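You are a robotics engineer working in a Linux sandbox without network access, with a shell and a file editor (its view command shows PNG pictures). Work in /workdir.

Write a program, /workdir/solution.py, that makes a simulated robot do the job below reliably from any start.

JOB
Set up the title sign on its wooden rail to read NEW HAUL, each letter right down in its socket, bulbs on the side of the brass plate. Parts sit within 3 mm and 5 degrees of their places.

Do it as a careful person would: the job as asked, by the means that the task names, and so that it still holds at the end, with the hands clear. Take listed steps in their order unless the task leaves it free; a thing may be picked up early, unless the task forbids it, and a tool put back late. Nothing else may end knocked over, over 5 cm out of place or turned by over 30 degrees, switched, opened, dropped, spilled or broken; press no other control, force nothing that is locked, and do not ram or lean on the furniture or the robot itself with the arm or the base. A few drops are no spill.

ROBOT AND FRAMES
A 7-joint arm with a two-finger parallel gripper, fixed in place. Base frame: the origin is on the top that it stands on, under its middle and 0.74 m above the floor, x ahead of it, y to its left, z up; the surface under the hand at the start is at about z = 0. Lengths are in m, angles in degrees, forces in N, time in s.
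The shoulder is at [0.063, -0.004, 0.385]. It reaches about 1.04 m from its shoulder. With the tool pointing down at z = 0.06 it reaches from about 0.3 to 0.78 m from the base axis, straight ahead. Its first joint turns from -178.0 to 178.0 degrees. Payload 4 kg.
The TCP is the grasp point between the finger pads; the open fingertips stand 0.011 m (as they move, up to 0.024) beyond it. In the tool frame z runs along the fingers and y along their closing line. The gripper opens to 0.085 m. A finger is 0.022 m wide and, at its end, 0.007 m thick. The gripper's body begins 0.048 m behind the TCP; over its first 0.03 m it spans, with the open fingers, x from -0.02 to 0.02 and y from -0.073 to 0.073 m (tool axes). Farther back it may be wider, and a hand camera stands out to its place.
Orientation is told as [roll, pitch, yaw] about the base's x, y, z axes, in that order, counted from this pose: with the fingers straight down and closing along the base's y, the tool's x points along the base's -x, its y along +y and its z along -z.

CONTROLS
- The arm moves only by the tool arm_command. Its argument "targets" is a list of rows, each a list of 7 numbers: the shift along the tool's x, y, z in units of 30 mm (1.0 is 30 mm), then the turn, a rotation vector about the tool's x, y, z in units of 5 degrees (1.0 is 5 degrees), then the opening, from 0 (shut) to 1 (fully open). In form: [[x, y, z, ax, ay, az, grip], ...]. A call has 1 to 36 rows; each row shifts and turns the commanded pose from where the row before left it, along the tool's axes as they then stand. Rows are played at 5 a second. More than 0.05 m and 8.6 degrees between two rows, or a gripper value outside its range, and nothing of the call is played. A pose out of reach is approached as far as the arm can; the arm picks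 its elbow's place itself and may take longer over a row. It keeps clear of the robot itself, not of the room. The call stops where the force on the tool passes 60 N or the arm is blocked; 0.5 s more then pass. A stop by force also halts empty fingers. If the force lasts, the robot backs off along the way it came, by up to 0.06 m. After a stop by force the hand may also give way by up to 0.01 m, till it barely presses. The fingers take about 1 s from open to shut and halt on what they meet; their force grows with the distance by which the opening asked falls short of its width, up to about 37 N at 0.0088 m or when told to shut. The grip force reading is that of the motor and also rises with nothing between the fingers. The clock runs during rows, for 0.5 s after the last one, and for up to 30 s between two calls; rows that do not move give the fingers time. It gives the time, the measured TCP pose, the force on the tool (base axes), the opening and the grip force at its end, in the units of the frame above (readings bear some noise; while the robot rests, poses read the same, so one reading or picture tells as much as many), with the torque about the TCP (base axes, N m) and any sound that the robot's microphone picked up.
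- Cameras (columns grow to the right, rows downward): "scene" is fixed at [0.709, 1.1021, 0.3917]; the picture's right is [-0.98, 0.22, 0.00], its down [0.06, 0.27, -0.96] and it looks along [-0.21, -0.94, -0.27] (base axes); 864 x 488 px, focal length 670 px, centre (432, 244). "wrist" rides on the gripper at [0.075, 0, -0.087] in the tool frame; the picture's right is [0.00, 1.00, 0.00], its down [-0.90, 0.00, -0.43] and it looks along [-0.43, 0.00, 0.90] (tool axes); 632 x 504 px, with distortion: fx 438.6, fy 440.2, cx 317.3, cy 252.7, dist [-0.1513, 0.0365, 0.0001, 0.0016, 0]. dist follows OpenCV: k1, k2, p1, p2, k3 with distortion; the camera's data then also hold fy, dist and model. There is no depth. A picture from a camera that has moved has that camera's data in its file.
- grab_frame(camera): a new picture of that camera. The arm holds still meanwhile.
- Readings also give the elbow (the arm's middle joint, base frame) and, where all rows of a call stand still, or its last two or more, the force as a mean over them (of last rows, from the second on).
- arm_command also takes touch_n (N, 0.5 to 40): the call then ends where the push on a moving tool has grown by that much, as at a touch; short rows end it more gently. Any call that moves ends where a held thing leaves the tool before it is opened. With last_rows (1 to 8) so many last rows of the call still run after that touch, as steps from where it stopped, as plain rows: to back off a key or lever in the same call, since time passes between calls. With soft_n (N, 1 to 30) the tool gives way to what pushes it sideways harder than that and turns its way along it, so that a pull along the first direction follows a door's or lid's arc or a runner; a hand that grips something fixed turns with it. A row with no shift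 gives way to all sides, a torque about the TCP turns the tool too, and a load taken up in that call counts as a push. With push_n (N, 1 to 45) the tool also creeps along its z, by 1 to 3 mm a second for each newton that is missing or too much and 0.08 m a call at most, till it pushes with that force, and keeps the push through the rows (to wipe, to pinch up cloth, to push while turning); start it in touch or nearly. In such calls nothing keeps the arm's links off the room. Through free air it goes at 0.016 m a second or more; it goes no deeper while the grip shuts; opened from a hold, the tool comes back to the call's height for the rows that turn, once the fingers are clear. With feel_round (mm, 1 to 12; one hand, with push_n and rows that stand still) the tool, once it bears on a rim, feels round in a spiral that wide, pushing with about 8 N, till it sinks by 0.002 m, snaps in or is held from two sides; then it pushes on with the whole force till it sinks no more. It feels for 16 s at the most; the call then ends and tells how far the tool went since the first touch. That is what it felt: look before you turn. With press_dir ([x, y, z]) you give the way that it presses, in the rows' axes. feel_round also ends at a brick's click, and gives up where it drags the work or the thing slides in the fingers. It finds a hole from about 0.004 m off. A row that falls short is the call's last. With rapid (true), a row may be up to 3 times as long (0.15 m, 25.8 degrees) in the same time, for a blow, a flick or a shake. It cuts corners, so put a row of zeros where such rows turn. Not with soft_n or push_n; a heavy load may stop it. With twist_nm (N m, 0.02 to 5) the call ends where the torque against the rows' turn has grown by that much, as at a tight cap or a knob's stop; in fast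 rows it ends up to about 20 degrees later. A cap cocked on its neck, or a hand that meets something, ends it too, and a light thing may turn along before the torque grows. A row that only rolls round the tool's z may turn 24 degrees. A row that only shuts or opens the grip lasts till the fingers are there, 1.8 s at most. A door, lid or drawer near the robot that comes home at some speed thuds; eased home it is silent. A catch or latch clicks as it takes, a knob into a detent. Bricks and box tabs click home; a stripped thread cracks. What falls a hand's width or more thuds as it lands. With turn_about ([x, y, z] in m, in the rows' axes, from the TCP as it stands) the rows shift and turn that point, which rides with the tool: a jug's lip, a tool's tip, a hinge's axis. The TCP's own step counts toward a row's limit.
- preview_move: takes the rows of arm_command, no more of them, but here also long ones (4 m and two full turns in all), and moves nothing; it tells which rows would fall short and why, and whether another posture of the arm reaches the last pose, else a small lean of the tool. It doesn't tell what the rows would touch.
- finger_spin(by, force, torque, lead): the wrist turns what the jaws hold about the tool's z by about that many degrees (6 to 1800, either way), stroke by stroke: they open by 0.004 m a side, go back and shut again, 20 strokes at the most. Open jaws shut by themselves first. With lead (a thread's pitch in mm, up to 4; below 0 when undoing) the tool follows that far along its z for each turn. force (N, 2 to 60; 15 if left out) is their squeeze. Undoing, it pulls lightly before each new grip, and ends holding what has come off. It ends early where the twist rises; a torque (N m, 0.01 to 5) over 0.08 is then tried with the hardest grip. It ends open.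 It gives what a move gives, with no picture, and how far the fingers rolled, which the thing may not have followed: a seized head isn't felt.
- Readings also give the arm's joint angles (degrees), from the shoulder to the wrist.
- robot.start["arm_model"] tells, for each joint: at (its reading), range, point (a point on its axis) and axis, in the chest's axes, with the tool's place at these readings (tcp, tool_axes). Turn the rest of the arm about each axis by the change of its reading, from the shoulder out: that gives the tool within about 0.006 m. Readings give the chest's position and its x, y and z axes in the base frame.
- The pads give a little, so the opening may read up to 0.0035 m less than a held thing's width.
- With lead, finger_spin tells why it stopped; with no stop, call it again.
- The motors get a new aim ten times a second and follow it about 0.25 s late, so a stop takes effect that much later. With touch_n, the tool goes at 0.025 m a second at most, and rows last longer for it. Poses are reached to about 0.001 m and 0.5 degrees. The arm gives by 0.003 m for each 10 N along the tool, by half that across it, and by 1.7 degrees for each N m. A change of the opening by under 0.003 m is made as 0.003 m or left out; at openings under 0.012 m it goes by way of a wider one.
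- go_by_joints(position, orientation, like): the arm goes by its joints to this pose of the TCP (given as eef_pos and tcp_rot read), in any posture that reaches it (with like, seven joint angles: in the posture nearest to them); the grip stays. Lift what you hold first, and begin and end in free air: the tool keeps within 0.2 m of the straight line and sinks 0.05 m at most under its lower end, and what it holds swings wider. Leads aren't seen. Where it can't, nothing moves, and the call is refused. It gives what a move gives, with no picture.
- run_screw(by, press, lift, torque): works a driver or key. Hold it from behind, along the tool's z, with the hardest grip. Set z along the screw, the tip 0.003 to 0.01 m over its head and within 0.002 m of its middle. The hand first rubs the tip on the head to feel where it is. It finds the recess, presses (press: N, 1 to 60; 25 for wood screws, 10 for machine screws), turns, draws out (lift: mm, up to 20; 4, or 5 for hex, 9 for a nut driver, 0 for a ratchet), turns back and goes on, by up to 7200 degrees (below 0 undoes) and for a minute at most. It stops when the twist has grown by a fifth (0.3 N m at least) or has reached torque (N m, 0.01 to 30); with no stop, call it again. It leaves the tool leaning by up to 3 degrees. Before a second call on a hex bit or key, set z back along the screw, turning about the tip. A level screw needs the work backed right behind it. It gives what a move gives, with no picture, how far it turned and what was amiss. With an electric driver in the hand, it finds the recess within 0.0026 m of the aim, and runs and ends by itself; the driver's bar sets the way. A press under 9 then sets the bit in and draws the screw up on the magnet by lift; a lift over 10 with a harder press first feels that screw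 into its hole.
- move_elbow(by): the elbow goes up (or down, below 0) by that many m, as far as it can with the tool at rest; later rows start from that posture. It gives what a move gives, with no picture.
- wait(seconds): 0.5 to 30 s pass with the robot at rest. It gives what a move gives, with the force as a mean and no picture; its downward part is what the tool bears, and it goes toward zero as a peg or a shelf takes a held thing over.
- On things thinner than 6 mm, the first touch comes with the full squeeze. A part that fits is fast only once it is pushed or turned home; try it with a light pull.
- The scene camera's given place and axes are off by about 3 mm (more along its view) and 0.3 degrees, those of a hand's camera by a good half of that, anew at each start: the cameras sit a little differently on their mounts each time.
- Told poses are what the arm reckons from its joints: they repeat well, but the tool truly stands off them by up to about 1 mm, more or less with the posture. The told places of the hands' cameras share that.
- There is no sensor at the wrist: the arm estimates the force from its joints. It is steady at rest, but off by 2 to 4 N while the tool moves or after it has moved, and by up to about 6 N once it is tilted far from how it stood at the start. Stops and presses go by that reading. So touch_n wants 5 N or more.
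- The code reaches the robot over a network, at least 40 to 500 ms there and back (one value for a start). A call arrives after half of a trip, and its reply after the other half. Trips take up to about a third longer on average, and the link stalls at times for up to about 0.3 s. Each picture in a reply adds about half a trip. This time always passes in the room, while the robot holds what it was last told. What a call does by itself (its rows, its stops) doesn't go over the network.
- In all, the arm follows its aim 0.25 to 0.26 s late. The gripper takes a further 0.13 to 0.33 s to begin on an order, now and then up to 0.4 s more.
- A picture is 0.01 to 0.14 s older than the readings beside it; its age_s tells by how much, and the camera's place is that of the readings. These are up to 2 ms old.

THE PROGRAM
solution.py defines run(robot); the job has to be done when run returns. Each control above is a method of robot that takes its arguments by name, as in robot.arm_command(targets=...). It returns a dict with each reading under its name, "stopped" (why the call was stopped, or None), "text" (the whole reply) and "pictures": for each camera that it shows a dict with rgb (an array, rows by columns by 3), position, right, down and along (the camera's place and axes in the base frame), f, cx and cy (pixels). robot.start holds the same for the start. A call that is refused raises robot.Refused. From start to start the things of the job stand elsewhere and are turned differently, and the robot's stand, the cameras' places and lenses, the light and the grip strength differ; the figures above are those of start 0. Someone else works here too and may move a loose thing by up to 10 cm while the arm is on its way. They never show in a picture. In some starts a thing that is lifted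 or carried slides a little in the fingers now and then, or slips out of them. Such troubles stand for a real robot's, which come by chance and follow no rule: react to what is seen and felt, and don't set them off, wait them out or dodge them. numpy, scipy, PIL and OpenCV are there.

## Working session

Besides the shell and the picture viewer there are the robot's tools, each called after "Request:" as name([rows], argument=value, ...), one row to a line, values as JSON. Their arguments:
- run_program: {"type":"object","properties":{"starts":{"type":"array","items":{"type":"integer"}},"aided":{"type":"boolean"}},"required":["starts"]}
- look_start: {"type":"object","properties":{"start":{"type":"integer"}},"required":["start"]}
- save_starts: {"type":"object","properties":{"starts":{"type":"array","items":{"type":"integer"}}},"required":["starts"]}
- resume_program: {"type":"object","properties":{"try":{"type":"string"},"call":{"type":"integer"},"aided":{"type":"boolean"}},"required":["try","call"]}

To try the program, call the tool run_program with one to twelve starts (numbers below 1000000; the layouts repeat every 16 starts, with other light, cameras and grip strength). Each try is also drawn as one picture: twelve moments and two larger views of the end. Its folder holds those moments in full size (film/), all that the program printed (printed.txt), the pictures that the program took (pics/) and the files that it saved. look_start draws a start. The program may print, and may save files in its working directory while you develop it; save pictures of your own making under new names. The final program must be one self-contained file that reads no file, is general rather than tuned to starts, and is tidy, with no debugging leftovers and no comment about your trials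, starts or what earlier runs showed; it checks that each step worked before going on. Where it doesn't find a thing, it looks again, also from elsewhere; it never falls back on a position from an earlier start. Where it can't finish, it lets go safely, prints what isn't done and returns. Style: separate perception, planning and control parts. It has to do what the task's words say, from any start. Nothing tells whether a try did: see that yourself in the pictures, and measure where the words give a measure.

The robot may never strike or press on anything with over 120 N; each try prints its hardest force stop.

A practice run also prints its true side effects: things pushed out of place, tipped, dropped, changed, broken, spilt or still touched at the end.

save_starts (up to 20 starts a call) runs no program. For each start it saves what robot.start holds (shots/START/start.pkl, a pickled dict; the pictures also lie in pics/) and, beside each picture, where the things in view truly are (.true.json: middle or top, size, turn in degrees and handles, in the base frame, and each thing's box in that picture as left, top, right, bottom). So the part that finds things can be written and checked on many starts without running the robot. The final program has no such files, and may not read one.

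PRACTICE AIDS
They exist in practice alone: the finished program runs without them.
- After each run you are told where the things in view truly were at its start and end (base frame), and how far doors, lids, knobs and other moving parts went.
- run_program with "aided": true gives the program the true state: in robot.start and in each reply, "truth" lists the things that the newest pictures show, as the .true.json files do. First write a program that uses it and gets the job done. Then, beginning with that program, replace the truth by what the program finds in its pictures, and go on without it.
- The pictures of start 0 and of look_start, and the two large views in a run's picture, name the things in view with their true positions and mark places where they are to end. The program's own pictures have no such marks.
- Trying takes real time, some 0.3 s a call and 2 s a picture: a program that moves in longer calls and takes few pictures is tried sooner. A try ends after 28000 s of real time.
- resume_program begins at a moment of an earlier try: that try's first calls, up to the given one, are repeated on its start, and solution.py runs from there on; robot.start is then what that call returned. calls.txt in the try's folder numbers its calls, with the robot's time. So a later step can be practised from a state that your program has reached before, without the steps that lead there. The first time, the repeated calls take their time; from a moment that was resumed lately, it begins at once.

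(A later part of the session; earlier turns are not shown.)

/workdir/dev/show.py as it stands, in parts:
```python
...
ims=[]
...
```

Request:
run_program(starts=[66,67,68,69,70,71,72,73,74,75,111,127])

```text
start 66: the program ran to its end; ended at 508 s after 235 calls; force stops 0; side effects: none; picture: runs/026_start66/film.png
truly, at the start (base frame, m): sign rail middle [0.528, 0.097, 0.015], turned -136.0 degrees; red sign letter middle [0.288, 0.011, 0.036], turned 23.0 degrees; orange sign letter middle [0.442, 0.253, 0.036], turned -92.0 degrees; yellow sign letter middle [0.582, 0.004, 0.036], turned 157.0 degrees; green sign letter middle [0.445, -0.14, 0.036], turned -125.0 degrees; teal sign letter middle [0.694, 0.146, 0.036], turned -152.0 degrees; blue sign letter middle [0.519, 0.315, 0.036], turned -75.0 degrees; purple sign letter middle [0.345, 0.178, 0.036], turned -73.0 degrees
truly, at the end (base frame, m): sign rail middle [0.528, 0.097, 0.015], turned -136.0 degrees; red sign letter middle [0.654, 0.22, 0.054], turned -135.0 degrees; orange sign letter middle [0.615, 0.182, 0.054], turned -136.0 degrees; yellow sign letter middle [0.577, 0.145, 0.054], turned -136.0 degrees; green sign letter middle [0.517, 0.086, 0.054], turned -136.0 degrees; teal sign letter middle [0.478, 0.049, 0.054], turned -136.0 degrees; blue sign letter middle [0.439, 0.01, 0.054], turned -136.0 degrees; purple sign letter middle [0.401, -0.027, 0.054], turned -136.0 degrees; pink sign letter middle [0.343, 0.088, 0.036], turned -120.0 degrees; grey sign letter middle [0.516, -0.021, 0.036], turned -130.0 degrees; shock mount middle [0.24, -0.071, 0.022], turned -135.0 degrees; microphone stem middle [0.159, -0.11, 0.023], turned -135.0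 degrees; microphone body middle [0.272, -0.195, 0.046], turned -135.0 degrees; sign leaflet middle [0.678, -0.112, 0.133], turned -135.0 degrees
truly, parts that move: light switch rocker turns from -7 (shut) to 7 (open) degrees: 7 at the start, 7 to 7 on the way, 7 at the end
The sign reads NEW HAUL.

start 67: the program ran to its end; ended at 522 s after 250 calls; force stops 0; side effects: none; picture: runs/026_start67/film.png
truly, at the start (base frame, m): sign rail middle [0.493, 0.129, 0.015], turned -136.0 degrees; red sign letter middle [0.276, 0.124, 0.036], turned 24.0 degrees; orange sign letter middle [0.416, 0.256, 0.036], turned 6.0 degrees; yellow sign letter middle [0.536, 0.064, 0.036], turned -132.0 degrees; green sign letter middle [0.404, -0.109, 0.036], turned 19.0 degrees; teal sign letter middle [0.648, 0.085, 0.036], turned 12.0 degrees; blue sign letter middle [0.512, 0.358, 0.036], turned -71.0 degrees; purple sign letter middle [0.481, 0.233, 0.036], turned -161.0 degrees; grey sign letter middle [0.516, -0.021, 0.036], turned -130.0 degrees; pink sign letter middle [0.343, 0.088, 0.036], turned -120.0 degrees; sign leaflet middle [0.683, -0.088, 0.133], turned -133.0 degrees; shock mount middle [0.24, -0.071, 0.022], turned -135.0 degrees; microphone body middle [0.272, -0.195, 0.046], turned -135.0 degrees
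truly, at the end (base frame, m): sign rail middle [0.494, 0.128, 0.015], turned -136.0 degrees; red sign letter middle [0.622, 0.25, 0.054], turned -136.0 degrees; orange sign letter middle [0.583, 0.213, 0.054], turned -136.0 degrees; yellow sign letter middle [0.544, 0.175, 0.054], turned -136.0 degrees; green sign letter middle [0.483, 0.117, 0.054], turned -136.0 degrees; teal sign letter middle [0.444, 0.08, 0.054], turned -136.0 degrees; blue sign letter middle [0.404, 0.043, 0.054], turned -136.0 degrees; purple sign letter middle [0.366, 0.005, 0.054], turned -136.0 degrees; pink sign letter middle [0.343, 0.088, 0.036], turned -120.0 degrees; grey sign letter middle [0.516, -0.021, 0.036], turned -130.0 degrees; shock mount middle [0.24, -0.071, 0.022], turned -135.0 degrees; microphone stem middle [0.159, -0.11, 0.023], turned -135.0 degrees; microphone body middle [0.272, -0.195, 0.046], turned -135.0 degrees; sign leaflet middle [0.683, -0.088, 0.133], turned -133.0 degrees
truly, parts that move: light switch rocker turns from -7 (shut) to 7 (open) degrees: 7 at the start, 7 to 7 on the way, 7 at the end
H: the hand has no room to take it
The sign reads NEW HAUL.

start 68: the program ran to its end; ended at 552 s after 266 calls; force stops 0; side effects: none; picture: runs/026_start68/film.png
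truly, at the start (base frame, m): sign rail middle [0.516, 0.12, 0.015], turned -135.0 degrees; red sign letter middle [0.283, 0.219, 0.036], turned 70.0 degrees; orange sign letter middle [0.42, 0.248, 0.036], turned 150.0 degrees; yellow sign letter middle [0.603, 0.086, 0.036], turned 109.0 degrees; green sign letter middle [0.493, -0.035, 0.036], turned -147.0 degrees; teal sign letter middle [0.672, 0.135, 0.036], turned 168.0 degrees; blue sign letter middle [0.544, 0.275, 0.036], turned -134.0 degrees; purple sign letter middle [0.476, 0.201, 0.036], turned 143.0 degrees; grey sign letter middle [0.552, 0.014, 0.036], turned -130.0 degrees; sign leaflet middle [0.738, -0.049, 0.133], turned -134.0 degrees; pink sign letter middle [0.378, 0.124, 0.036], turned -120.0 degrees; shock mount middle [0.276, -0.035, 0.022], turned -135.0 degrees; microphone body middle [0.308, -0.159, 0.046], turned -135.0 degrees; microphone stem middle [0.194, -0.074, 0.023], turned -135.0 degrees
truly, at the end (base frame, m): sign rail middle [0.516, 0.119, 0.015], turned -135.0 degrees; red sign letter middle [0.641, 0.245, 0.054], turned -135.0 degrees; orange sign letter middle [0.603, 0.207, 0.054], turned -135.0 degrees; yellow sign letter middle [0.565, 0.168, 0.054], turned -135.0 degrees; green sign letter middle [0.505, 0.109, 0.054], turned -135.0 degrees; teal sign letter middle [0.467, 0.07, 0.054], turned -135.0 degrees; blue sign letter middle [0.43, 0.032, 0.054], turned -135.0 degrees; purple sign letter middle [0.392, -0.006, 0.054], turned -135.0 degrees; pink sign letter middle [0.378, 0.124, 0.036], turned -120.0 degrees; shock mount middle [0.276, -0.035, 0.022], turned -135.0 degrees; grey sign letter middle [0.552, 0.014, 0.036], turned -130.0 degrees; microphone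 stem middle [0.194, -0.074, 0.023], turned -135.0 degrees; microphone body middle [0.308, -0.159, 0.046], turned -135.0 degrees; microphone capsule middle [0.124, -0.117, 0.009], turned -135.0 degrees
The sign reads NEW HAUL.

start 69: the program ran to its end; ended at 796 s after 340 calls; force stops 0; side effects: none; picture: runs/026_start69/film.png
truly, at the start (base frame, m): sign rail middle [0.542, 0.148, 0.015], turned -138.0 degrees; red sign letter middle [0.29, 0.202, 0.036], turned -95.0 degrees; orange sign letter middle [0.469, 0.237, 0.036], turned -20.0 degrees; yellow sign letter middle [0.683, 0.151, 0.036], turned 73.0 degrees; green sign letter middle [0.532, -0.039, 0.036], turned -130.0 degrees; teal sign letter middle [0.762, 0.231, 0.036], turned 53.0 degrees; blue sign letter middle [0.585, 0.418, 0.036], turned -75.0 degrees; purple sign letter middle [0.46, 0.349, 0.036], turned 144.0 degrees; light switch rocker middle [0.555, -0.414, 0.403], turned to 7.0 degrees (shut -7.0, open 7.0); microphone leaflet middle [0.409, -0.381, 0.133], turned -135.0 degrees; microphone body middle [0.343, -0.124, 0.046], turned -135.0 degrees; sign leaflet middle [0.749, -0.042, 0.133], turned -135.0 degrees; grey sign letter middle [0.587, 0.049, 0.036], turned -130.0 degrees; shock mount middle [0.311, 0.0, 0.022], turned -135.0 degrees; microphone base middle [0.222, -0.193, 0.016], turned -135.0 degrees; microphone stem middle [0.23, -0.039, 0.023], turned -135.0 degrees
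truly, at the end (base frame, m): sign rail middle [0.543, 0.148, 0.015], turned -138.0 degrees; red sign letter middle [0.674, 0.266, 0.054], turned -138.0 degrees; orange sign letter middle [0.634, 0.231, 0.054], turned -138.0 degrees; yellow sign letter middle [0.594, 0.193, 0.054], turned -138.0 degrees; green sign letter middle [0.531, 0.138, 0.054], turned -138.0 degrees; teal sign letter middle [0.492, 0.102, 0.054], turned -138.0 degrees; blue sign letter middle [0.451, 0.065, 0.054], turned -138.0 degrees; purple sign letter middle [0.411, 0.028, 0.054], turned -138.0 degrees; pink sign letter middle [0.414, 0.159, 0.036], turned -120.0 degrees; shock mount middle [0.311, 0.0, 0.022], turned -135.0 degrees; grey sign letter middle [0.587, 0.049, 0.036], turned -130.0 degrees; microphone stem middle [0.23, -0.039, 0.023], turned -135.0 degrees; microphone body middle [0.343, -0.124, 0.046], turned -135.0 degrees; microphone capsule middle [0.159, -0.081, 0.009], turned -135.0 degrees; sign leaflet middle [0.749, -0.042, 0.133], turned -135.0 degrees
truly, parts that move: light switch rocker turns from -7 (shut) to 7 (open) degrees: 7 at the start, 7 to 7 on the way, 7 at the end
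L: it caught on the socket's rim
L: it caught on the socket's rim
L: it caught on the socket's rim
L: it caught on the socket's rim
L: it won't go into its socket
The sign reads NEW HAUL.

start 70: the program ran to its end; ended at 419 s after 237 calls; force stops 0; side effects: none; picture: runs/026_start70/film.png
truly, at the start (base frame, m): sign rail middle [0.503, 0.115, 0.015], turned -138.0 degrees; red sign letter middle [0.246, 0.137, 0.036], turned -98.0 degrees; orange sign letter middle [0.495, 0.328, 0.036], turned -102.0 degrees; yellow sign letter middle [0.692, 0.113, 0.036], turned -3.0 degrees; green sign letter middle [0.5, -0.028, 0.036], turned -6.0 degrees; teal sign letter middle [0.743, 0.231, 0.036], turned 54.0 degrees; blue sign letter middle [0.613, 0.416, 0.036], turned 7.0 degrees; purple sign letter middle [0.453, 0.222, 0.036], turned -81.0 degrees; pink sign letter middle [0.378, 0.124, 0.036], turned -120.0 degrees; grey sign letter middle [0.552, 0.014, 0.036], turned -130.0 degrees; shock mount middle [0.276, -0.035, 0.022], turned -135.0 degrees
truly, at the end (base frame, m): sign rail middle [0.503, 0.115, 0.015], turned -138.0 degrees; red sign letter middle [0.635, 0.233, 0.054], turned -138.0 degrees; orange sign letter middle [0.595, 0.197, 0.054], turned -139.0 degrees; yellow sign letter middle [0.555, 0.161, 0.054], turned -138.0 degrees; green sign letter middle [0.491, 0.105, 0.054], turned -138.0 degrees; teal sign letter middle [0.452, 0.069, 0.054], turned -138.0 degrees; blue sign letter middle [0.411, 0.033, 0.054], turned -138.0 degrees; purple sign letter middle [0.371, -0.002, 0.054], turned -138.0 degrees; pink sign letter middle [0.378, 0.124, 0.036], turned -120.0 degrees; shock mount middle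 [0.276, -0.035, 0.022], turned -135.0 degrees; grey sign letter middle [0.552, 0.014, 0.036], turned -130.0 degrees; microphone stem middle [0.194, -0.074, 0.023], turned -135.0 degrees; microphone body middle [0.308, -0.159, 0.046], turned -135.0 degrees; microphone capsule middle [0.124, -0.117, 0.009], turned -135.0 degrees
The sign reads NEW HAUL.

start 71: the program ran to its end; ended at 513 s after 247 calls; force stops 0; side effects: none; picture: runs/026_start71/film.png
truly, at the start (base frame, m): sign rail middle [0.622, 0.226, 0.015], turned -135.0 degrees; red sign letter middle [0.374, 0.215, 0.036], turned -158.0 degrees; orange sign letter middle [0.539, 0.383, 0.036], turned 15.0 degrees; yellow sign letter middle [0.729, 0.182, 0.036], turned -72.0 degrees; green sign letter middle [0.558, 0.004, 0.036], turned 145.0 degrees; teal sign letter middle [0.783, 0.248, 0.036], turned 153.0 degrees; blue sign letter middle [0.588, 0.456, 0.036], turned -132.0 degrees; purple sign letter middle [0.47, 0.331, 0.036], turned 123.0 degrees; pink sign letter middle [0.484, 0.23, 0.036], turned -120.0 degrees; shock mount middle [0.382, 0.071, 0.022], turned -135.0 degrees; grey sign letter middle [0.658, 0.12, 0.036], turned -130.0 degrees; microphone stem middle [0.301, 0.032, 0.023], turned -135.0 degrees; microphone body middle [0.414, -0.053, 0.046], turned -135.0 degrees
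truly, at the end (base frame, m): sign rail middle [0.622, 0.225, 0.015], turned -135.0 degrees; red sign letter middle [0.747, 0.351, 0.054], turned -135.0 degrees; orange sign letter middle [0.709, 0.312, 0.054], turned -135.0 degrees; yellow sign letter middle [0.671, 0.274, 0.054], turned -135.0 degrees; green sign letter middle [0.612, 0.215, 0.054], turned -135.0 degrees; teal sign letter middle [0.573, 0.176, 0.054], turned -135.0 degrees; blue sign letter middle [0.535, 0.138, 0.054], turned -135.0 degrees; purple sign letter middle [0.498, 0.1, 0.054], turned -135.0 degrees; pink sign letter middle [0.484, 0.23, 0.036], turned -120.0 degrees; shock mount middle [0.382, 0.071, 0.022], turned -135.0 degrees; grey sign letter middle [0.658, 0.12, 0.036], turned -130.0 degrees; microphone stem middle [0.301, 0.032, 0.023], turned -135.0 degrees; microphone body middle [0.414, -0.053, 0.046], turned -135.0 degrees; sign leaflet middle [0.82, 0.038, 0.133], turned -135.0 degrees; microphone capsule middle [0.23, -0.011, 0.009], turned -135.0 degrees
E: it caught on the socket's rim
The sign reads NEW HAUL.

start 72: the program ran to its end; ended at 528 s after 264 calls; force stops 0; side effects: none; picture: runs/026_start72/film.png
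truly, at the start (base frame, m): sign rail middle [0.537, 0.167, 0.015], turned -138.0 degrees; red sign letter middle [0.338, 0.142, 0.036], turned -136.0 degrees; orange sign letter middle [0.427, 0.306, 0.036], turned -86.0 degrees; yellow sign letter middle [0.703, 0.139, 0.036], turned -59.0 degrees; green sign letter middle [0.527, -0.088, 0.036], turned -132.0 degrees; teal sign letter middle [0.738, 0.192, 0.036], turned 169.0 degrees; blue sign letter middle [0.544, 0.301, 0.036], turned 166.0 degrees; purple sign letter middle [0.501, 0.252, 0.036], turned -168.0 degrees; pink sign letter middle [0.414, 0.159, 0.036], turned -120.0 degrees
truly, at the end (base frame, m): sign rail middle [0.536, 0.167, 0.015], turned -138.0 degrees; red sign letter middle [0.668, 0.286, 0.054], turned -138.0 degrees; orange sign letter middle [0.627, 0.25, 0.054], turned -138.0 degrees; yellow sign letter middle [0.587, 0.213, 0.054], turned -138.0 degrees; green sign letter middle [0.525, 0.157, 0.054], turned -138.0 degrees; teal sign letter middle [0.485, 0.12, 0.054], turned -138.0 degrees; blue sign letter middle [0.445, 0.084, 0.054], turned -138.0 degrees; purple sign letter middle [0.405, 0.047, 0.054], turned -138.0 degrees; pink sign letter middle [0.414, 0.159, 0.036], turned -120.0 degrees; shock mount middle [0.311, 0.0, 0.022], turned -135.0 degrees; grey sign letter middle [0.587, 0.049, 0.036], turned -130.0 degrees; microphone stem middle [0.23, -0.039, 0.023], turned -135.0 degrees; microphone body middle [0.343, -0.124, 0.046], turned -135.0 degrees; microphone capsule middle [0.159, -0.081, 0.009], turned -135.0 degrees
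The sign reads NEW HAUL.

start 73: the program ran to its end; ended at 576 s after 279 calls; force stops 0; side effects: none; picture: runs/026_start73/film.png
truly, at the start (base frame, m): sign rail middle [0.596, 0.183, 0.015], turned -136.0 degrees; red sign letter middle [0.359, 0.182, 0.036], turned 134.0 degrees; orange sign letter middle [0.454, 0.338, 0.036], turned 84.0 degrees; yellow sign letter middle [0.687, 0.14, 0.036], turned 114.0 degrees; green sign letter middle [0.441, -0.059, 0.036], turned 2.0 degrees; teal sign letter middle [0.803, 0.229, 0.036], turned 66.0 degrees; blue sign letter middle [0.618, 0.355, 0.036], turned 171.0 degrees; purple sign letter middle [0.561, 0.334, 0.036], turned -49.0 degrees; light switch rocker middle [0.591, -0.379, 0.403], turned to 7.0 degrees (shut -7.0, open 7.0); microphone body middle [0.378, -0.088, 0.046], turned -135.0 degrees; grey sign letter middle [0.622, 0.085, 0.036], turned -130.0 degrees; shock mount middle [0.346, 0.035, 0.022], turned -135.0 degrees; sign leaflet middle [0.828, 0.038, 0.133], turned -133.0 degrees; microphone leaflet middle [0.445, -0.346, 0.133], turned -135.0 degrees; pink sign letter middle [0.449, 0.194, 0.036], turned -120.0 degrees; microphone stem middle [0.265, -0.004, 0.023], turned -135.0 degrees
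truly, at the end (base frame, m): sign rail middle [0.595, 0.183, 0.015], turned -136.0 degrees; red sign letter middle [0.723, 0.305, 0.054], turned -136.0 degrees; orange sign letter middle [0.684, 0.268, 0.054], turned -136.0 degrees; yellow sign letter middle [0.645, 0.23, 0.054], turned -136.0 degrees; green sign letter middle [0.584, 0.172, 0.054], turned -136.0 degrees; teal sign letter middle [0.545, 0.135, 0.054], turned -136.0 degrees; blue sign letter middle [0.506, 0.098, 0.054], turned -136.0 degrees; purple sign letter middle [0.467, 0.06, 0.054], turned -136.0 degrees; pink sign letter middle [0.449, 0.194, 0.036], turned -120.0 degrees; grey sign letter middle [0.622, 0.085, 0.036], turned -130.0 degrees; shock mount middle [0.346, 0.035, 0.022], turned -135.0 degrees; microphone stem middle [0.265, -0.004, 0.023], turned -135.0 degrees; microphone body middle [0.378, -0.088, 0.046], turned -135.0 degrees; microphone capsule middle [0.194, -0.046, 0.009], turned -135.0 degrees
truly, parts that move: light switch rocker turns from -7 (shut) to 7 (open) degrees: 7 at the start, 7 to 7 on the way, 7 at the end
A: it slipped out of the fingers
The sign reads NEW HAUL.

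start 74: the program ran to its end; ended at 449 s after 226 calls; force stops 0; side effects: none; picture: runs/026_start74/film.png
truly, at the start (base frame, m): sign rail middle [0.532, 0.152, 0.015], turned -137.0 degrees; red sign letter middle [0.344, 0.098, 0.036], turned -173.0 degrees; orange sign letter middle [0.563, 0.308, 0.036], turned 24.0 degrees; yellow sign letter middle [0.685, 0.122, 0.036], turned -1.0 degrees; green sign letter middle [0.51, -0.026, 0.036], turned -167.0 degrees; teal sign letter middle [0.739, 0.215, 0.036], turned -40.0 degrees; blue sign letter middle [0.426, 0.358, 0.036], turned 9.0 degrees; purple sign letter middle [0.437, 0.242, 0.036], turned 164.0 degrees; pink sign letter middle [0.414, 0.159, 0.036], turned -120.0 degrees; shock mount middle [0.311, 0.0, 0.022], turned -135.0 degrees; grey sign letter middle [0.587, 0.049, 0.036], turned -130.0 degrees; microphone body middle [0.343, -0.124, 0.046], turned -135.0 degrees; microphone stem middle [0.23, -0.039, 0.023], turned -135.0 degrees; sign leaflet middle [0.732, -0.056, 0.133], turned -132.0 degrees; microphone capsule middle [0.159, -0.081, 0.009], turned -135.0 degrees
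truly, at the end (base frame, m): sign rail middle [0.531, 0.151, 0.015], turned -137.0 degrees; red sign letter middle [0.661, 0.273, 0.054], turned -137.0 degrees; orange sign letter middle [0.621, 0.235, 0.054], turned -137.0 degrees; yellow sign letter middle [0.581, 0.199, 0.054], turned -137.0 degrees; green sign letter middle [0.52, 0.141, 0.054], turned -137.0 degrees; teal sign letter middle [0.481, 0.105, 0.054], turned -137.0 degrees; blue sign letter middle [0.442, 0.068, 0.054], turned -137.0 degrees; purple sign letter middle [0.402, 0.031, 0.054], turned -137.0 degrees; pink sign letter middle [0.414, 0.159, 0.036], turned -120.0 degrees; shock mount middle [0.311, 0.0, 0.022], turned -135.0 degrees; grey sign letter middle [0.587, 0.049, 0.036], turned -130.0 degrees; microphone stem middle [0.23, -0.039, 0.023], turned -135.0 degrees; microphone body middle [0.343, -0.124, 0.046], turned -135.0 degrees; microphone capsule middle [0.159, -0.081, 0.009], turned -135.0 degrees
The sign reads NEW HAUL.

start 75: the program ran to its end; ended at 1097 s after 362 calls; force stops 0; side effects: sign m tipped; sign m was pushed out of place; picture: runs/026_start75/film.png
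truly, at the start (base frame, m): sign rail middle [0.587, 0.191, 0.015], turned -135.0 degrees; red sign letter middle [0.348, 0.243, 0.036], turned 1.0 degrees; orange sign letter middle [0.532, 0.321, 0.036], turned -147.0 degrees; yellow sign letter middle [0.706, 0.142, 0.036], turned -31.0 degrees; green sign letter middle [0.493, -0.052, 0.036], turned 78.0 degrees; teal sign letter middle [0.761, 0.207, 0.036], turned -89.0 degrees; blue sign letter middle [0.542, 0.458, 0.036], turned -82.0 degrees; purple sign letter middle [0.483, 0.273, 0.036], turned -26.0 degrees; sign leaflet middle [0.777, -0.015, 0.133], turned -135.0 degrees; grey sign letter middle [0.622, 0.085, 0.036], turned -130.0 degrees; microphone body middle [0.378, -0.088, 0.046], turned -135.0 degrees; shock mount middle [0.346, 0.035, 0.022], turned -135.0 degrees; pink sign letter middle [0.449, 0.194, 0.036], turned -120.0 degrees; microphone leaflet middle [0.444, -0.346, 0.133], turned -135.0 degrees; microphone stem middle [0.265, -0.004, 0.023], turned -135.0 degrees
truly, at the end (base frame, m): sign rail middle [0.587, 0.191, 0.015], turned -135.0 degrees; red sign letter middle [0.439, 0.232, 0.011], turned 119.0 degrees; orange sign letter middle [0.532, 0.321, 0.036], turned -147.0 degrees; yellow sign letter middle [0.706, 0.142, 0.036], turned -31.0 degrees; green sign letter middle [0.493, -0.052, 0.036], turned 78.0 degrees; teal sign letter middle [0.761, 0.207, 0.036], turned -89.0 degrees; blue sign letter middle [0.542, 0.458, 0.036], turned -82.0 degrees; purple sign letter middle [0.477, 0.286, 0.036], turned -34.0 degrees; pink sign letter middle [0.488, 0.185, 0.026], turned -144.0 degrees; shock mount middle [0.346, 0.035, 0.022], turned -135.0 degrees; grey sign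 letter middle [0.622, 0.085, 0.036], turned -130.0 degrees; microphone stem middle [0.265, -0.004, 0.023], turned -135.0 degrees; microphone body middle [0.378, -0.088, 0.046], turned -135.0 degrees; microphone capsule middle [0.194, -0.046, 0.009], turned -135.0 degrees; sign leaflet middle [0.777, -0.015, 0.133], turned -135.0 degrees
is no room to set it down
E: there is no room to set it down
E: there is no room to set it down
E: there is no room to set it down
E: there is no room to set it down
E: there is no room to set it down
E: there is no room to set it down
E: there is no room to set it down
E: there is no room to set it down
E: there is no room to set it down
E: there is no room to set it down
W: there is no room to set it down
W: there is no room to set it down
W: there is no room to set it down
W: there is no room to set it down
W: there is no room to set it down
W: there is no room to set it down
W: there is no room to set it down
W: there is no room to set it down
W: there is no room to set it down
W: there is no room to set it down
W: there is no room to set it down
W: there is no room to set it down
H: there is no room to set it down
H: there is no room to set it down
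H: there is no room to set it down
H: there is no room to set it down
H: there is no room to set it down
H: there is no room to set it down
H: there is no room to set it down
H: there is no room to set it down
H: there is no room to set it down
H: there is no room to set it down
H: there is no room to set it down
H: there is no room to set it down
A: there is no room to set it down
A: there is no room to set it down
A: there is no room to set it down
A: there is no room to set it down
A: there is no room to set it down
A: there is no room to set it down
A: there is no room to set it down
A: there is no room to set it down
A: there is no room to set it down
A: there is no room to set it down
A: there is no room to set it down
A: there is no room to set it down
U: there is no room to set it down
U: there is no room to set it down
U: there is no room to set it down
U: there is no room to set it down
U: there is no room to set it down
U: there is no room to set it down
U: there is no room to set it down
U: there is no room to set it down
U: there is no room to set it down
U: there is no room to set it down
U: there is no room to set it down
U: there is no room to set it down
L: there is no room to set it down
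L: there is no room to set it down
L: there is no room to set it down
L: there is no room to set it down
L: there is no room to set it down
L: there is no room to set it down
L: there is no room to set it down
L: there is no room to set it down
L: there is no room to set it down
L: there is no room to set it down
L: there is no room to set it down
L: there is no room to set it down
Not done: N E W H A U L

start 111: the program ran to its end; ended at 457 s after 233 calls; force stops 0; side effects: none; picture: runs/026_start111/film.png
truly, at the start (base frame, m): sign rail middle [0.3, 0.493, 0.015], turned -91.0 degrees; red sign letter middle [0.109, 0.324, 0.036], turned 132.0 degrees; orange sign letter middle [0.229, 0.661, 0.036], turned -85.0 degrees; yellow sign letter middle [0.393, 0.529, 0.036], turned 11.0 degrees; green sign letter middle [0.387, 0.37, 0.036], turned 150.0 degrees; teal sign letter middle [0.394, 0.691, 0.036], turned -20.0 degrees; blue sign letter middle [0.136, 0.603, 0.036], turned -81.0 degrees; purple sign letter middle [0.13, 0.486, 0.036], turned 113.0 degrees; grey sign letter middle [0.38, 0.45, 0.036], turned -85.0 degrees; sign leaflet middle [0.564, 0.533, 0.133], turned -90.0 degrees; pink sign letter middle [0.18, 0.405, 0.036], turned -75.0 degrees; microphone body middle [0.33, 0.155, 0.046], turned -90.0 degrees; shock mount middle [0.22, 0.22, 0.022], turned -90.0 degrees; microphone stem middle [0.19, 0.135, 0.023], turned -90.0 degrees; light switch rocker middle [0.685, 0.1, 0.403], turned to 7.0 degrees (shut -7.0, open 7.0); microphone leaflet middle [0.559, 0.02, 0.133], turned -90.0 degrees
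truly, at the end (base frame, m): sign rail middle [0.3, 0.493, 0.015], turned -91.0 degrees; red sign letter middle [0.304, 0.67, 0.054], turned -91.0 degrees; orange sign letter middle [0.303, 0.616, 0.054], turned -91.0 degrees; yellow sign letter middle [0.301, 0.562, 0.054], turned -91.0 degrees; green sign letter middle [0.3, 0.477, 0.054], turned -91.0 degrees; teal sign letter middle [0.299, 0.424, 0.054], turned -91.0 degrees; blue sign letter middle [0.298, 0.37, 0.054], turned -91.0 degrees; purple sign letter middle [0.297, 0.316, 0.054], turned -91.0 degrees; pink sign letter middle [0.18, 0.405, 0.036], turned -75.0 degrees; grey sign letter middle [0.38, 0.45, 0.036], turned -85.0 degrees; shock mount middle [0.22, 0.22, 0.022], turned -90.0 degrees; microphone stem middle [0.19, 0.135, 0.023], turned -90.0 degrees; microphone body middle [0.33, 0.155, 0.046], turned -90.0 degrees; microphone capsule middle [0.17, 0.055, 0.009], turned -90.0 degrees; sign leaflet middle [0.564, 0.533, 0.133], turned -90.0 degrees
truly, parts that move: light switch rocker turns from -7 (shut) to 7 (open) degrees: 7 at the start, 7 to 7 on the way, 7 at the end
The sign reads NEW HAUL.

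start 127: the program ran to its end; ended at 572 s after 256 calls; force stops 0; side effects: none; picture: runs/026_start127/film.png
truly, at the start (base frame, m): sign rail middle [0.3, 0.493, 0.015], turned -91.0 degrees; red sign letter middle [0.109, 0.324, 0.036], turned 132.0 degrees; orange sign letter middle [0.229, 0.661, 0.036], turned -85.0 degrees; yellow sign letter middle [0.394, 0.529, 0.036], turned 11.0 degrees; green sign letter middle [0.387, 0.37, 0.036], turned 150.0 degrees; teal sign letter middle [0.394, 0.691, 0.036], turned -20.0 degrees; blue sign letter middle [0.137, 0.603, 0.036], turned -81.0 degrees; purple sign letter middle [0.13, 0.486, 0.036], turned 113.0 degrees; pink sign letter middle [0.18, 0.405, 0.036], turned -75.0 degrees; shock mount middle [0.22, 0.22, 0.022], turned -90.0 degrees; grey sign letter middle [0.38, 0.45, 0.036], turned -85.0 degrees
truly, at the end (base frame, m): sign rail middle [0.301, 0.492, 0.015], turned -91.0 degrees; red sign letter middle [0.304, 0.669, 0.054], turned -91.0 degrees; orange sign letter middle [0.303, 0.615, 0.054], turned -91.0 degrees; yellow sign letter middle [0.302, 0.561, 0.054], turned -91.0 degrees; green sign letter middle [0.301, 0.477, 0.054], turned -91.0 degrees; teal sign letter middle [0.3, 0.423, 0.054], turned -91.0 degrees; blue sign letter middle [0.298, 0.369, 0.054], turned -91.0 degrees; purple sign letter middle [0.297, 0.315, 0.054], turned -91.0 degrees; pink sign letter middle [0.18, 0.405, 0.036], turned -75.0 degrees; grey sign letter middle [0.38, 0.45, 0.036], turned -85.0 degrees; shock mount middle [0.22, 0.22, 0.022], turned -90.0 degrees; microphone stem middle [0.19, 0.135, 0.023], turned -90.0 degrees; microphone body middle [0.33, 0.155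, 0.046], turned -90.0 degrees; microphone capsule middle [0.17, 0.055, 0.009], turned -90.0 degrees; sign leaflet middle [0.565, 0.532, 0.133], turned -90.0 degrees
truly, parts that move: light switch rocker turns from -7 (shut) to 7 (open) degrees: 7 at the start, 7 to 7 on the way, 7 at the end
The sign reads NEW HAUL.
```

```bash
cd /workdir; uniq -c runs/026_start75/printed.txt | head -30; ls runs/026_start75/pics | head -80; wc -l runs/026_start75/calls.txt; head -70 runs/026_start75/calls.txt | awk '{printf "%s %s %s; ", $1,$2,$4}'
```

```text
      1 N: something nearby has moved
      1 N: it slipped out of the fingers
      2 N: something nearby has moved
      1 N: it slipped out of the fingers
      1 N: the hand has no room to take it
      2 N: something nearby has moved
     12 E: there is no room to set it down
     12 W: there is no room to set it down
     12 H: there is no room to set it down
     12 A: there is no room to set it down
     12 U: there is no room to set it down
     12 L: there is no room to set it down
     12 N: there is no room to set it down
     12 E: there is no room to set it down
     12 W: there is no room to set it down
     12 H: there is no room to set it down
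     12 A: there is no room to set it down
     12 U: there is no room to set it down
     12 L: there is no room to set it down
     12 N: there is no room to set it down
     12 E: there is no room to set it down
     12 W: there is no room to set it down
     12 H: there is no room to set it down
     12 A: there is no room to set it down
     12 U: there is no room to set it down
     12 L: there is no room to set it down
     12 N: there is no room to set it down
     12 E: there is no room to set it down
     12 W: there is no room to set it down
     12 H: there is no room to set it down
000_scene.json
000_scene.png
000_wrist.json
000_wrist.png
004_wrist.json
004_wrist.png
008_wrist.json
008_wrist.png
012_wrist.json
012_wrist.png
016_wrist.json
016_wrist.png
020_wrist.json
020_wrist.png
024_wrist.json
024_wrist.png
030_wrist.json
030_wrist.png
035_wrist.json
035_wrist.png
040_wrist.json
040_wrist.png
044_wrist.json
044_wrist.png
048_wrist.json
048_wrist.png
052_wrist.json
052_wrist.png
056_wrist.json
056_wrist.png
057_scene.json
057_scene.png
060_wrist.json
060_wrist.png
064_wrist.json
064_wrist.png
069_wrist.json
069_wrist.png
074_wrist.json
074_wrist.png
077_wrist.json
077_wrist.png
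084_wrist.json
084_wrist.png
091_wrist.json
091_wrist.png
095_wrist.json
095_wrist.png
098_wrist.json
098_wrist.png
099_scene.json
099_scene.png
103_wrist.json
103_wrist.png
107_wrist.json
107_wrist.png
110_wrist.json
110_wrist.png
116_wrist.json
116_wrist.png
119_wrist.json
119_wrist.png
123_wrist.json
123_wrist.png
126_wrist.json
126_wrist.png
127_scene.json
127_scene.png
130_wrist.json
130_wrist.png
133_wrist.json
133_wrist.png
137_wrist.json
137_wrist.png
142_wrist.json
142_wrist.png
146_wrist.json
146_wrist.png
150_wrist.json
150_wrist.png
362 runs/026_start75/calls.txt
1 4.2 arm_command; 2 5.4 wait; 3 5.6 grab_frame; 4 10.9 arm_command; 5 12.1 wait; 6 12.3 grab_frame; 7 17.2 arm_command; 8 18.4 wait; 9 18.6 grab_frame; 10 27.6 arm_command; 11 28.8 wait; 12 29.0 grab_frame; 13 34.1 arm_command; 14 35.3 wait; 15 35.5 grab_frame; 16 40.4 arm_command; 17 41.5 wait; 18 41.7 grab_frame; 19 56.1 arm_command; 20 57.0 arm_command; 21 59.1 arm_command; 22 60.2 wait; 23 60.4 grab_frame; 24 61.9 arm_command; 25 65.6 arm_command; 26 66.8 wait; 27 66.9 grab_frame; 28 71.9 arm_command; 29 73.0 wait; 30 73.2 grab_frame; 31 78.1 arm_command; 32 79.3 wait; 33 79.5 grab_frame; 34 88.9 arm_command; 35 90.1 wait; 36 90.3 grab_frame; 37 95.2 arm_command; 38 96.4 wait; 39 96.6 grab_frame; 40 101.5 arm_command; 41 102.7 wait; 42 102.9 grab_frame; 43 109.6 grab_frame; 44 112.0 arm_command; 45 113.2 wait; 46 113.3 grab_frame; 47 118.7 arm_command; 48 119.8 wait; 49 120.0 grab_frame; 50 125.3 arm_command; 51 126.2 arm_command; 52 127.4 wait; 53 127.6 grab_frame; 54 145.8 arm_command; 55 147.0 arm_command; 56 148.2 wait; 57 148.4 grab_frame; 58 151.4 arm_command; 59 152.6 wait; 60 152.8 grab_frame; 61 154.1 arm_command; 62 156.5 arm_command; 63 158.4 arm_command; 64 160.3 arm_command; 65 161.5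 wait; 66 161.7 grab_frame; 67 164.0 arm_command; 68 165.8 arm_command; 69 167.9 arm_command; 70 171.2 arm_command; 
```

View /workdir/runs/026_start75/film.png

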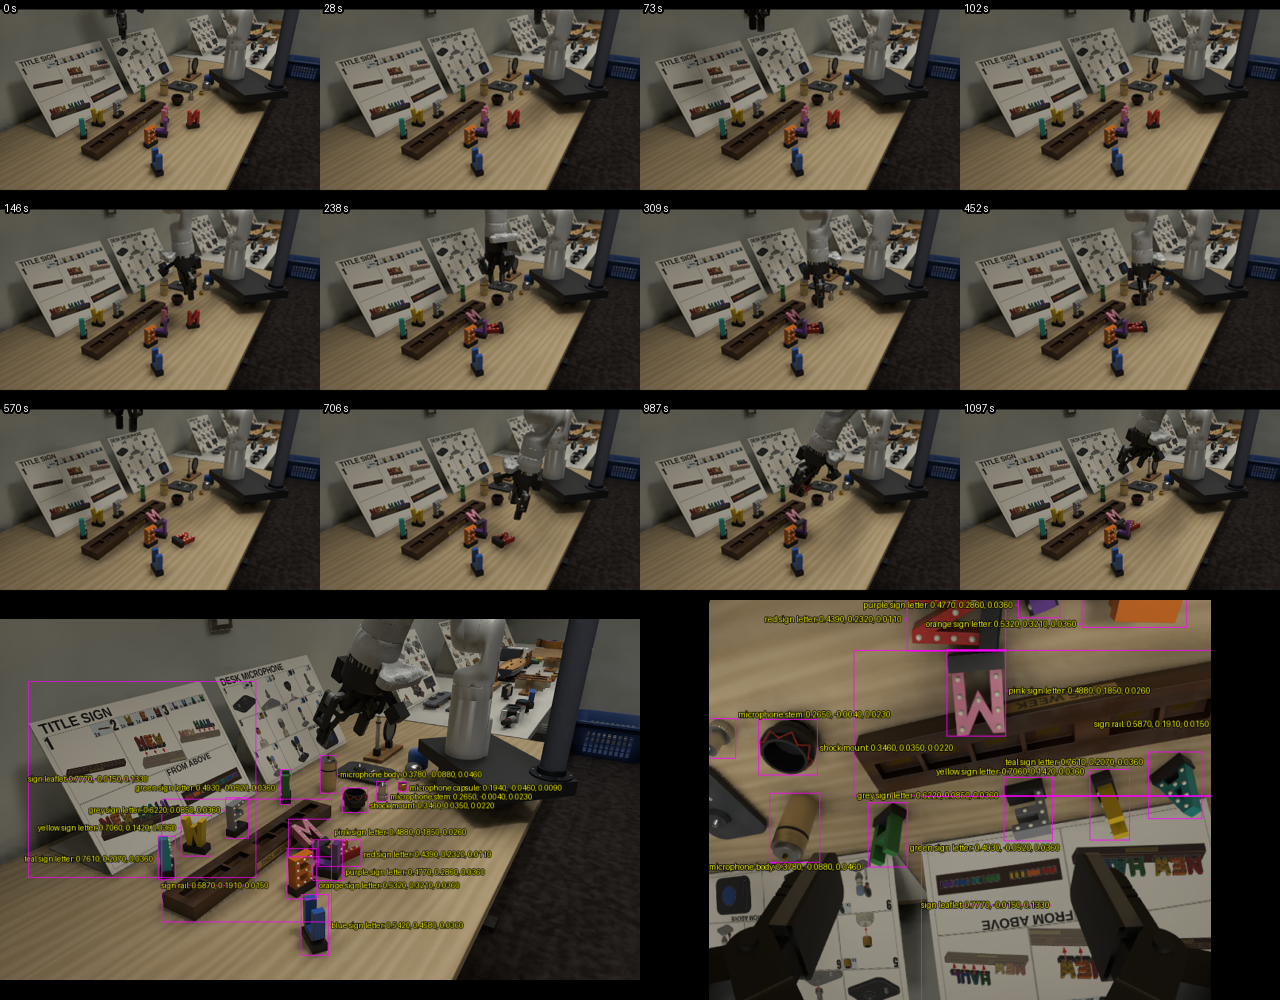

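```bash
cd /workdir; cat dev/show.py; ls runs/026_start75/pics/*wrist.png | sed 's/.*\///; s/_wrist.png//' | tr '\n' ' '; cat > dev/sheet.py <<'E'
import sys,cv2,numpy as np
run=sys.argv[1]; ims=[]
for n in sys.argv[2:]:
    im=cv2.imread(f'/workdir/runs/{run}/pics/{int(n):03d}_wrist.png'); im=cv2.resize(im,(474,378))
    cv2.putText(im,n,(5,22),0,0.8,(0,255,255),2); ims.append(im)
while len(ims)%3: ims.append(np.zeros_like(ims[0]))
cv2.imwrite('/workdir/v/sheet.png',np.vstack([np.hstack(ims[i:i+3]) for i in range(0,len(ims),3)]))
E
python dev/sheet.py 026_start75 24 30 35 69 74 77 84 91 95
```

```text
from lib import *
# show.py RUN call[k]... : crops of pictures; k adds kinds
L,V=load(sys.argv[1]); idx=[i for i,r in enumerate(L) if i and r.get('pictures') and 'wrist' in r['pictures']]
ims=[]
for c in sys.argv[2:]:
    v=V[idx.index(int(c.rstrip('k')))]; ims+=[u8(v)[70:470,156:556].copy()]+([PAL[v.kinds][70:470,156:556].copy()] if c.endswith('k') else [])
    cv2.putText(ims[-1],c,(5,25),0,.8,(255,255,255),2)
sheet(ims,4,'v/a.png')
000 004 008 012 016 020 024 030 035 040 044 048 052 056 060 064 069 074 077 084 091 095 098 103 107 110 116 119 123 126 130 133 137 142 146 150 153 157 160 163 170 173 184 188 191 196 199 205 212 215 219 222 225 228 233 237 240 244 247 252 255 258 264 268 271 274 278 281 284 290 295 298 301 306 309 312 319 322 328 334 340 345 352 355 358 363 366 369 373 377 380 383 386 389 393 396 399 
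```

View /workdir/v/sheet.png

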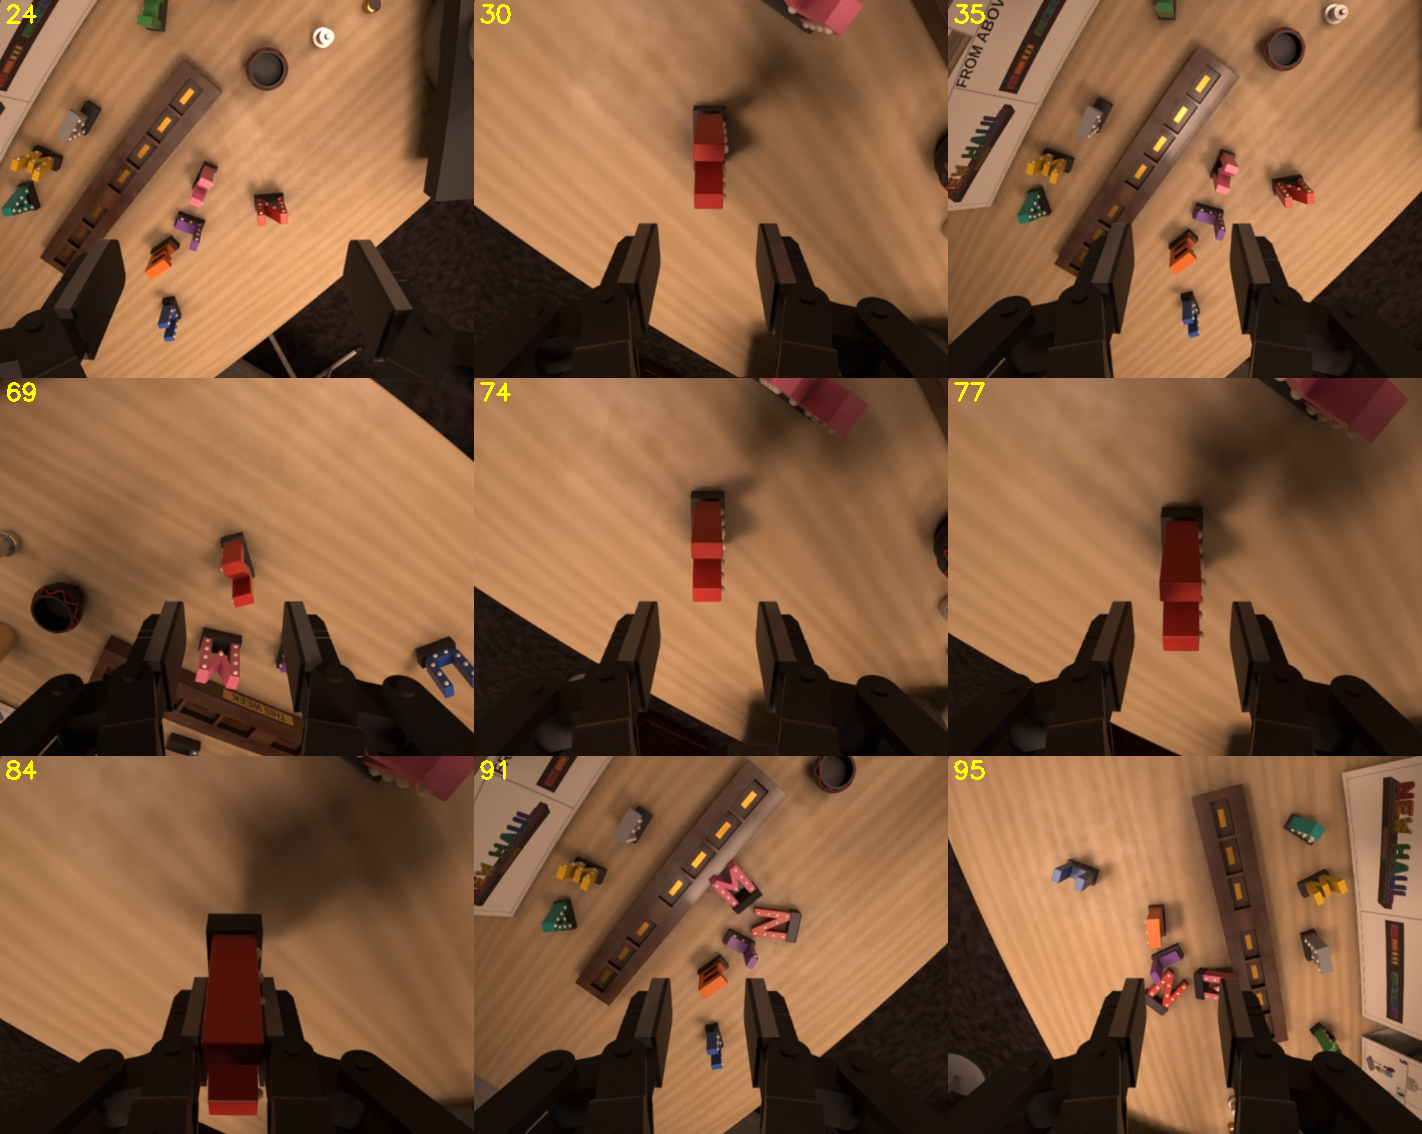

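```bash
cd /workdir; cat dev/lib.py; cat runs/026_start75/pics/004_wrist.json; python dev/sheet.py 026_start75 4 8 12 16 20 24 383 396 399
```

```text
import sys,pickle,json,glob,time,os
sys.path.insert(0,'dev')
from sheet import sheet
_src=''.join(open(f).read() for f in sorted(glob.glob('/workdir/src/*.py')))
open('/workdir/dev/_all.py','w').write(_src)
from _all import *
np.set_printoptions(precision=3,suppress=True,linewidth=200)
def tool_of(r):
    T=np.eye(4); T[:3,:3]=Rotation.from_euler('xyz',r['tcp_rot'],degrees=True).as_matrix()@np.diag([-1.,1,-1]); T[:3,3]=r['eef_pos']; return T
def load(run,pick=lambda t:True):
    L=pickle.load(open(f'runs/{run}/log.pkl','rb')); out=[]; last=L[0]
    for r in L[1:]:
        if 'eef_pos' in r: last=r
        if r.get('pictures') and 'wrist' in r['pictures'] and pick(r.get('tag','')):
            v=View(r['pictures']['wrist'],tool_of(last),last['gripper_width']); v.tag=r.get('tag'); v.truth=r.get('truth'); v.reading=last; out.append(v)
    return L,out
PAL=np.array([(0,0,0),(200,200,200),(50,50,50),(90,50,40),(150,130,90),(255,0,0),(255,128,0),(255,255,0),(0,200,0),(0,200,200),(0,60,255),(160,0,255),(255,130,200)],np.uint8)
def u8(v,g=0.7): return (255*(v.image/255)**g).astype(np.uint8)
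LET={l.colour:l for l in WORD}
def true_poses(truth):
    o={}
    for t in truth:
        n=t['name'].split()[0]
        if 'sign letter' in t['name']: o[n]=shift(t['centre'][0],t['centre'][1],t['centre'][2]-0.036)@turn(z=t['yaw'])
        if t['name']=='sign rail': o['rail']=shift(*t['centre'][:2])@turn(z=t['yaw'])
    return o
def draw(v,items,im=None,z=1):
    im=cv2.resize(u8(v),None,fx=z,fy=z,interpolation=cv2.INTER_CUBIC) if im is None else im
    for part,pose in items:
        e=part.edges; s=np.linspace(0,1,40 if part is not RAIL else 150)[:,None,None]; X=(e[:,0]+(e[:,1]-e[:,0])*s).reshape(-1,3)
        X=X[in_sight(v,part,pose,X)]; uv=np.rint((v.project(carry(pose,X))+.5)*z-.5).astype(int)
        ok=(uv>=0).all(1)&(uv[:,0]<im.shape[1])&(uv[:,1]<im.shape[0]); im[uv[ok,1],uv[ok,0]]=(255,255,255)
        if part is not RAIL:
            for b in (v.project(carry(pose,part.bulbs[in_sight(v,part,pose,part.bulbs)]))+.5)*z-.5: cv2.circle(im,np.int32(b+.5),1,(255,0,255),-1)
    return im
{"position": [0.5375, 0.0061, 0.4983], "right": [-0.9626, 0.2711, -0.0016], "down": [0.251, 0.8935, 0.3725], "along": [0.1024, 0.3581, -0.928], "f": 438.6, "cx": 317.3, "cy": 252.7, "fy": 440.2, "dist": [-0.1513, 0.0365, 0.0001, 0.0016, 0], "model": "radial", "age_s": 0.092}
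```

View /workdir/v/sheet.png

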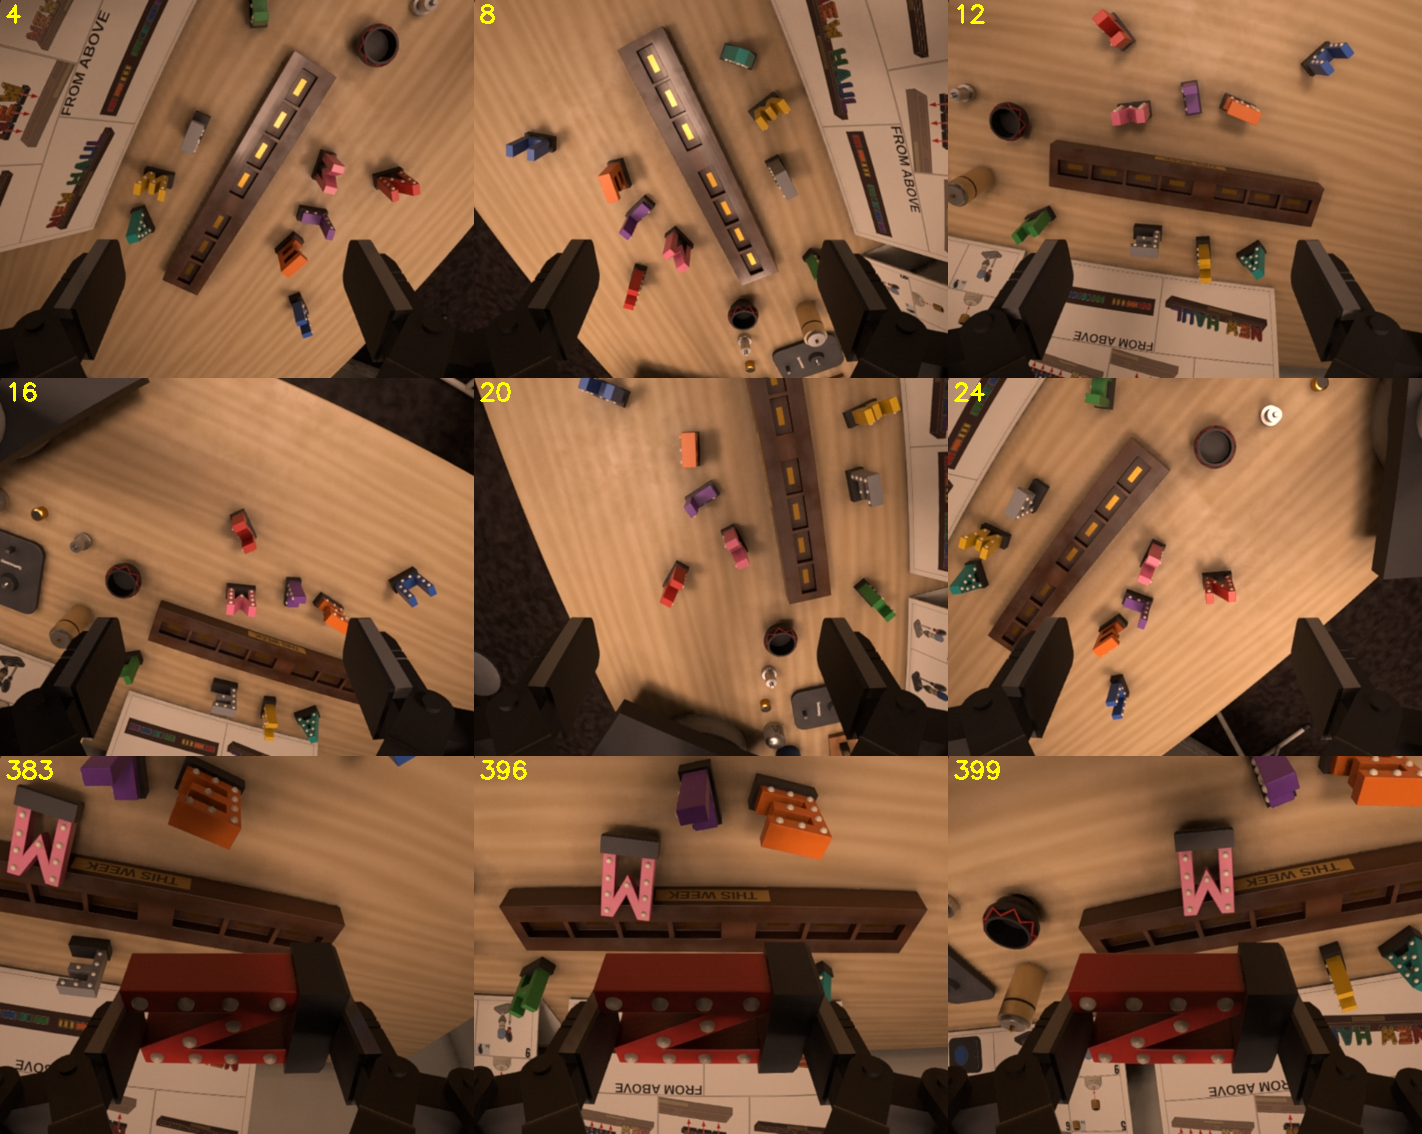

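```bash
cd /workdir; git status 2>/dev/null | head -1; ls dev/sheet* dev/__pycache__ | head -20; cat dev/sheet.py
```

```text
dev/sheet.py
import sys,cv2,numpy as np
run=sys.argv[1]; ims=[]
for n in sys.argv[2:]:
    im=cv2.imread(f'/workdir/runs/{run}/pics/{int(n):03d}_wrist.png'); im=cv2.resize(im,(474,378))
    cv2.putText(im,n,(5,22),0,0.8,(0,255,255),2); ims.append(im)
while len(ims)%3: ims.append(np.zeros_like(ims[0]))
cv2.imwrite('/workdir/v/sheet.png',np.vstack([np.hstack(ims[i:i+3]) for i in range(0,len(ims),3)]))ls: cannot access 'dev/__pycache__': No such file or directory
```

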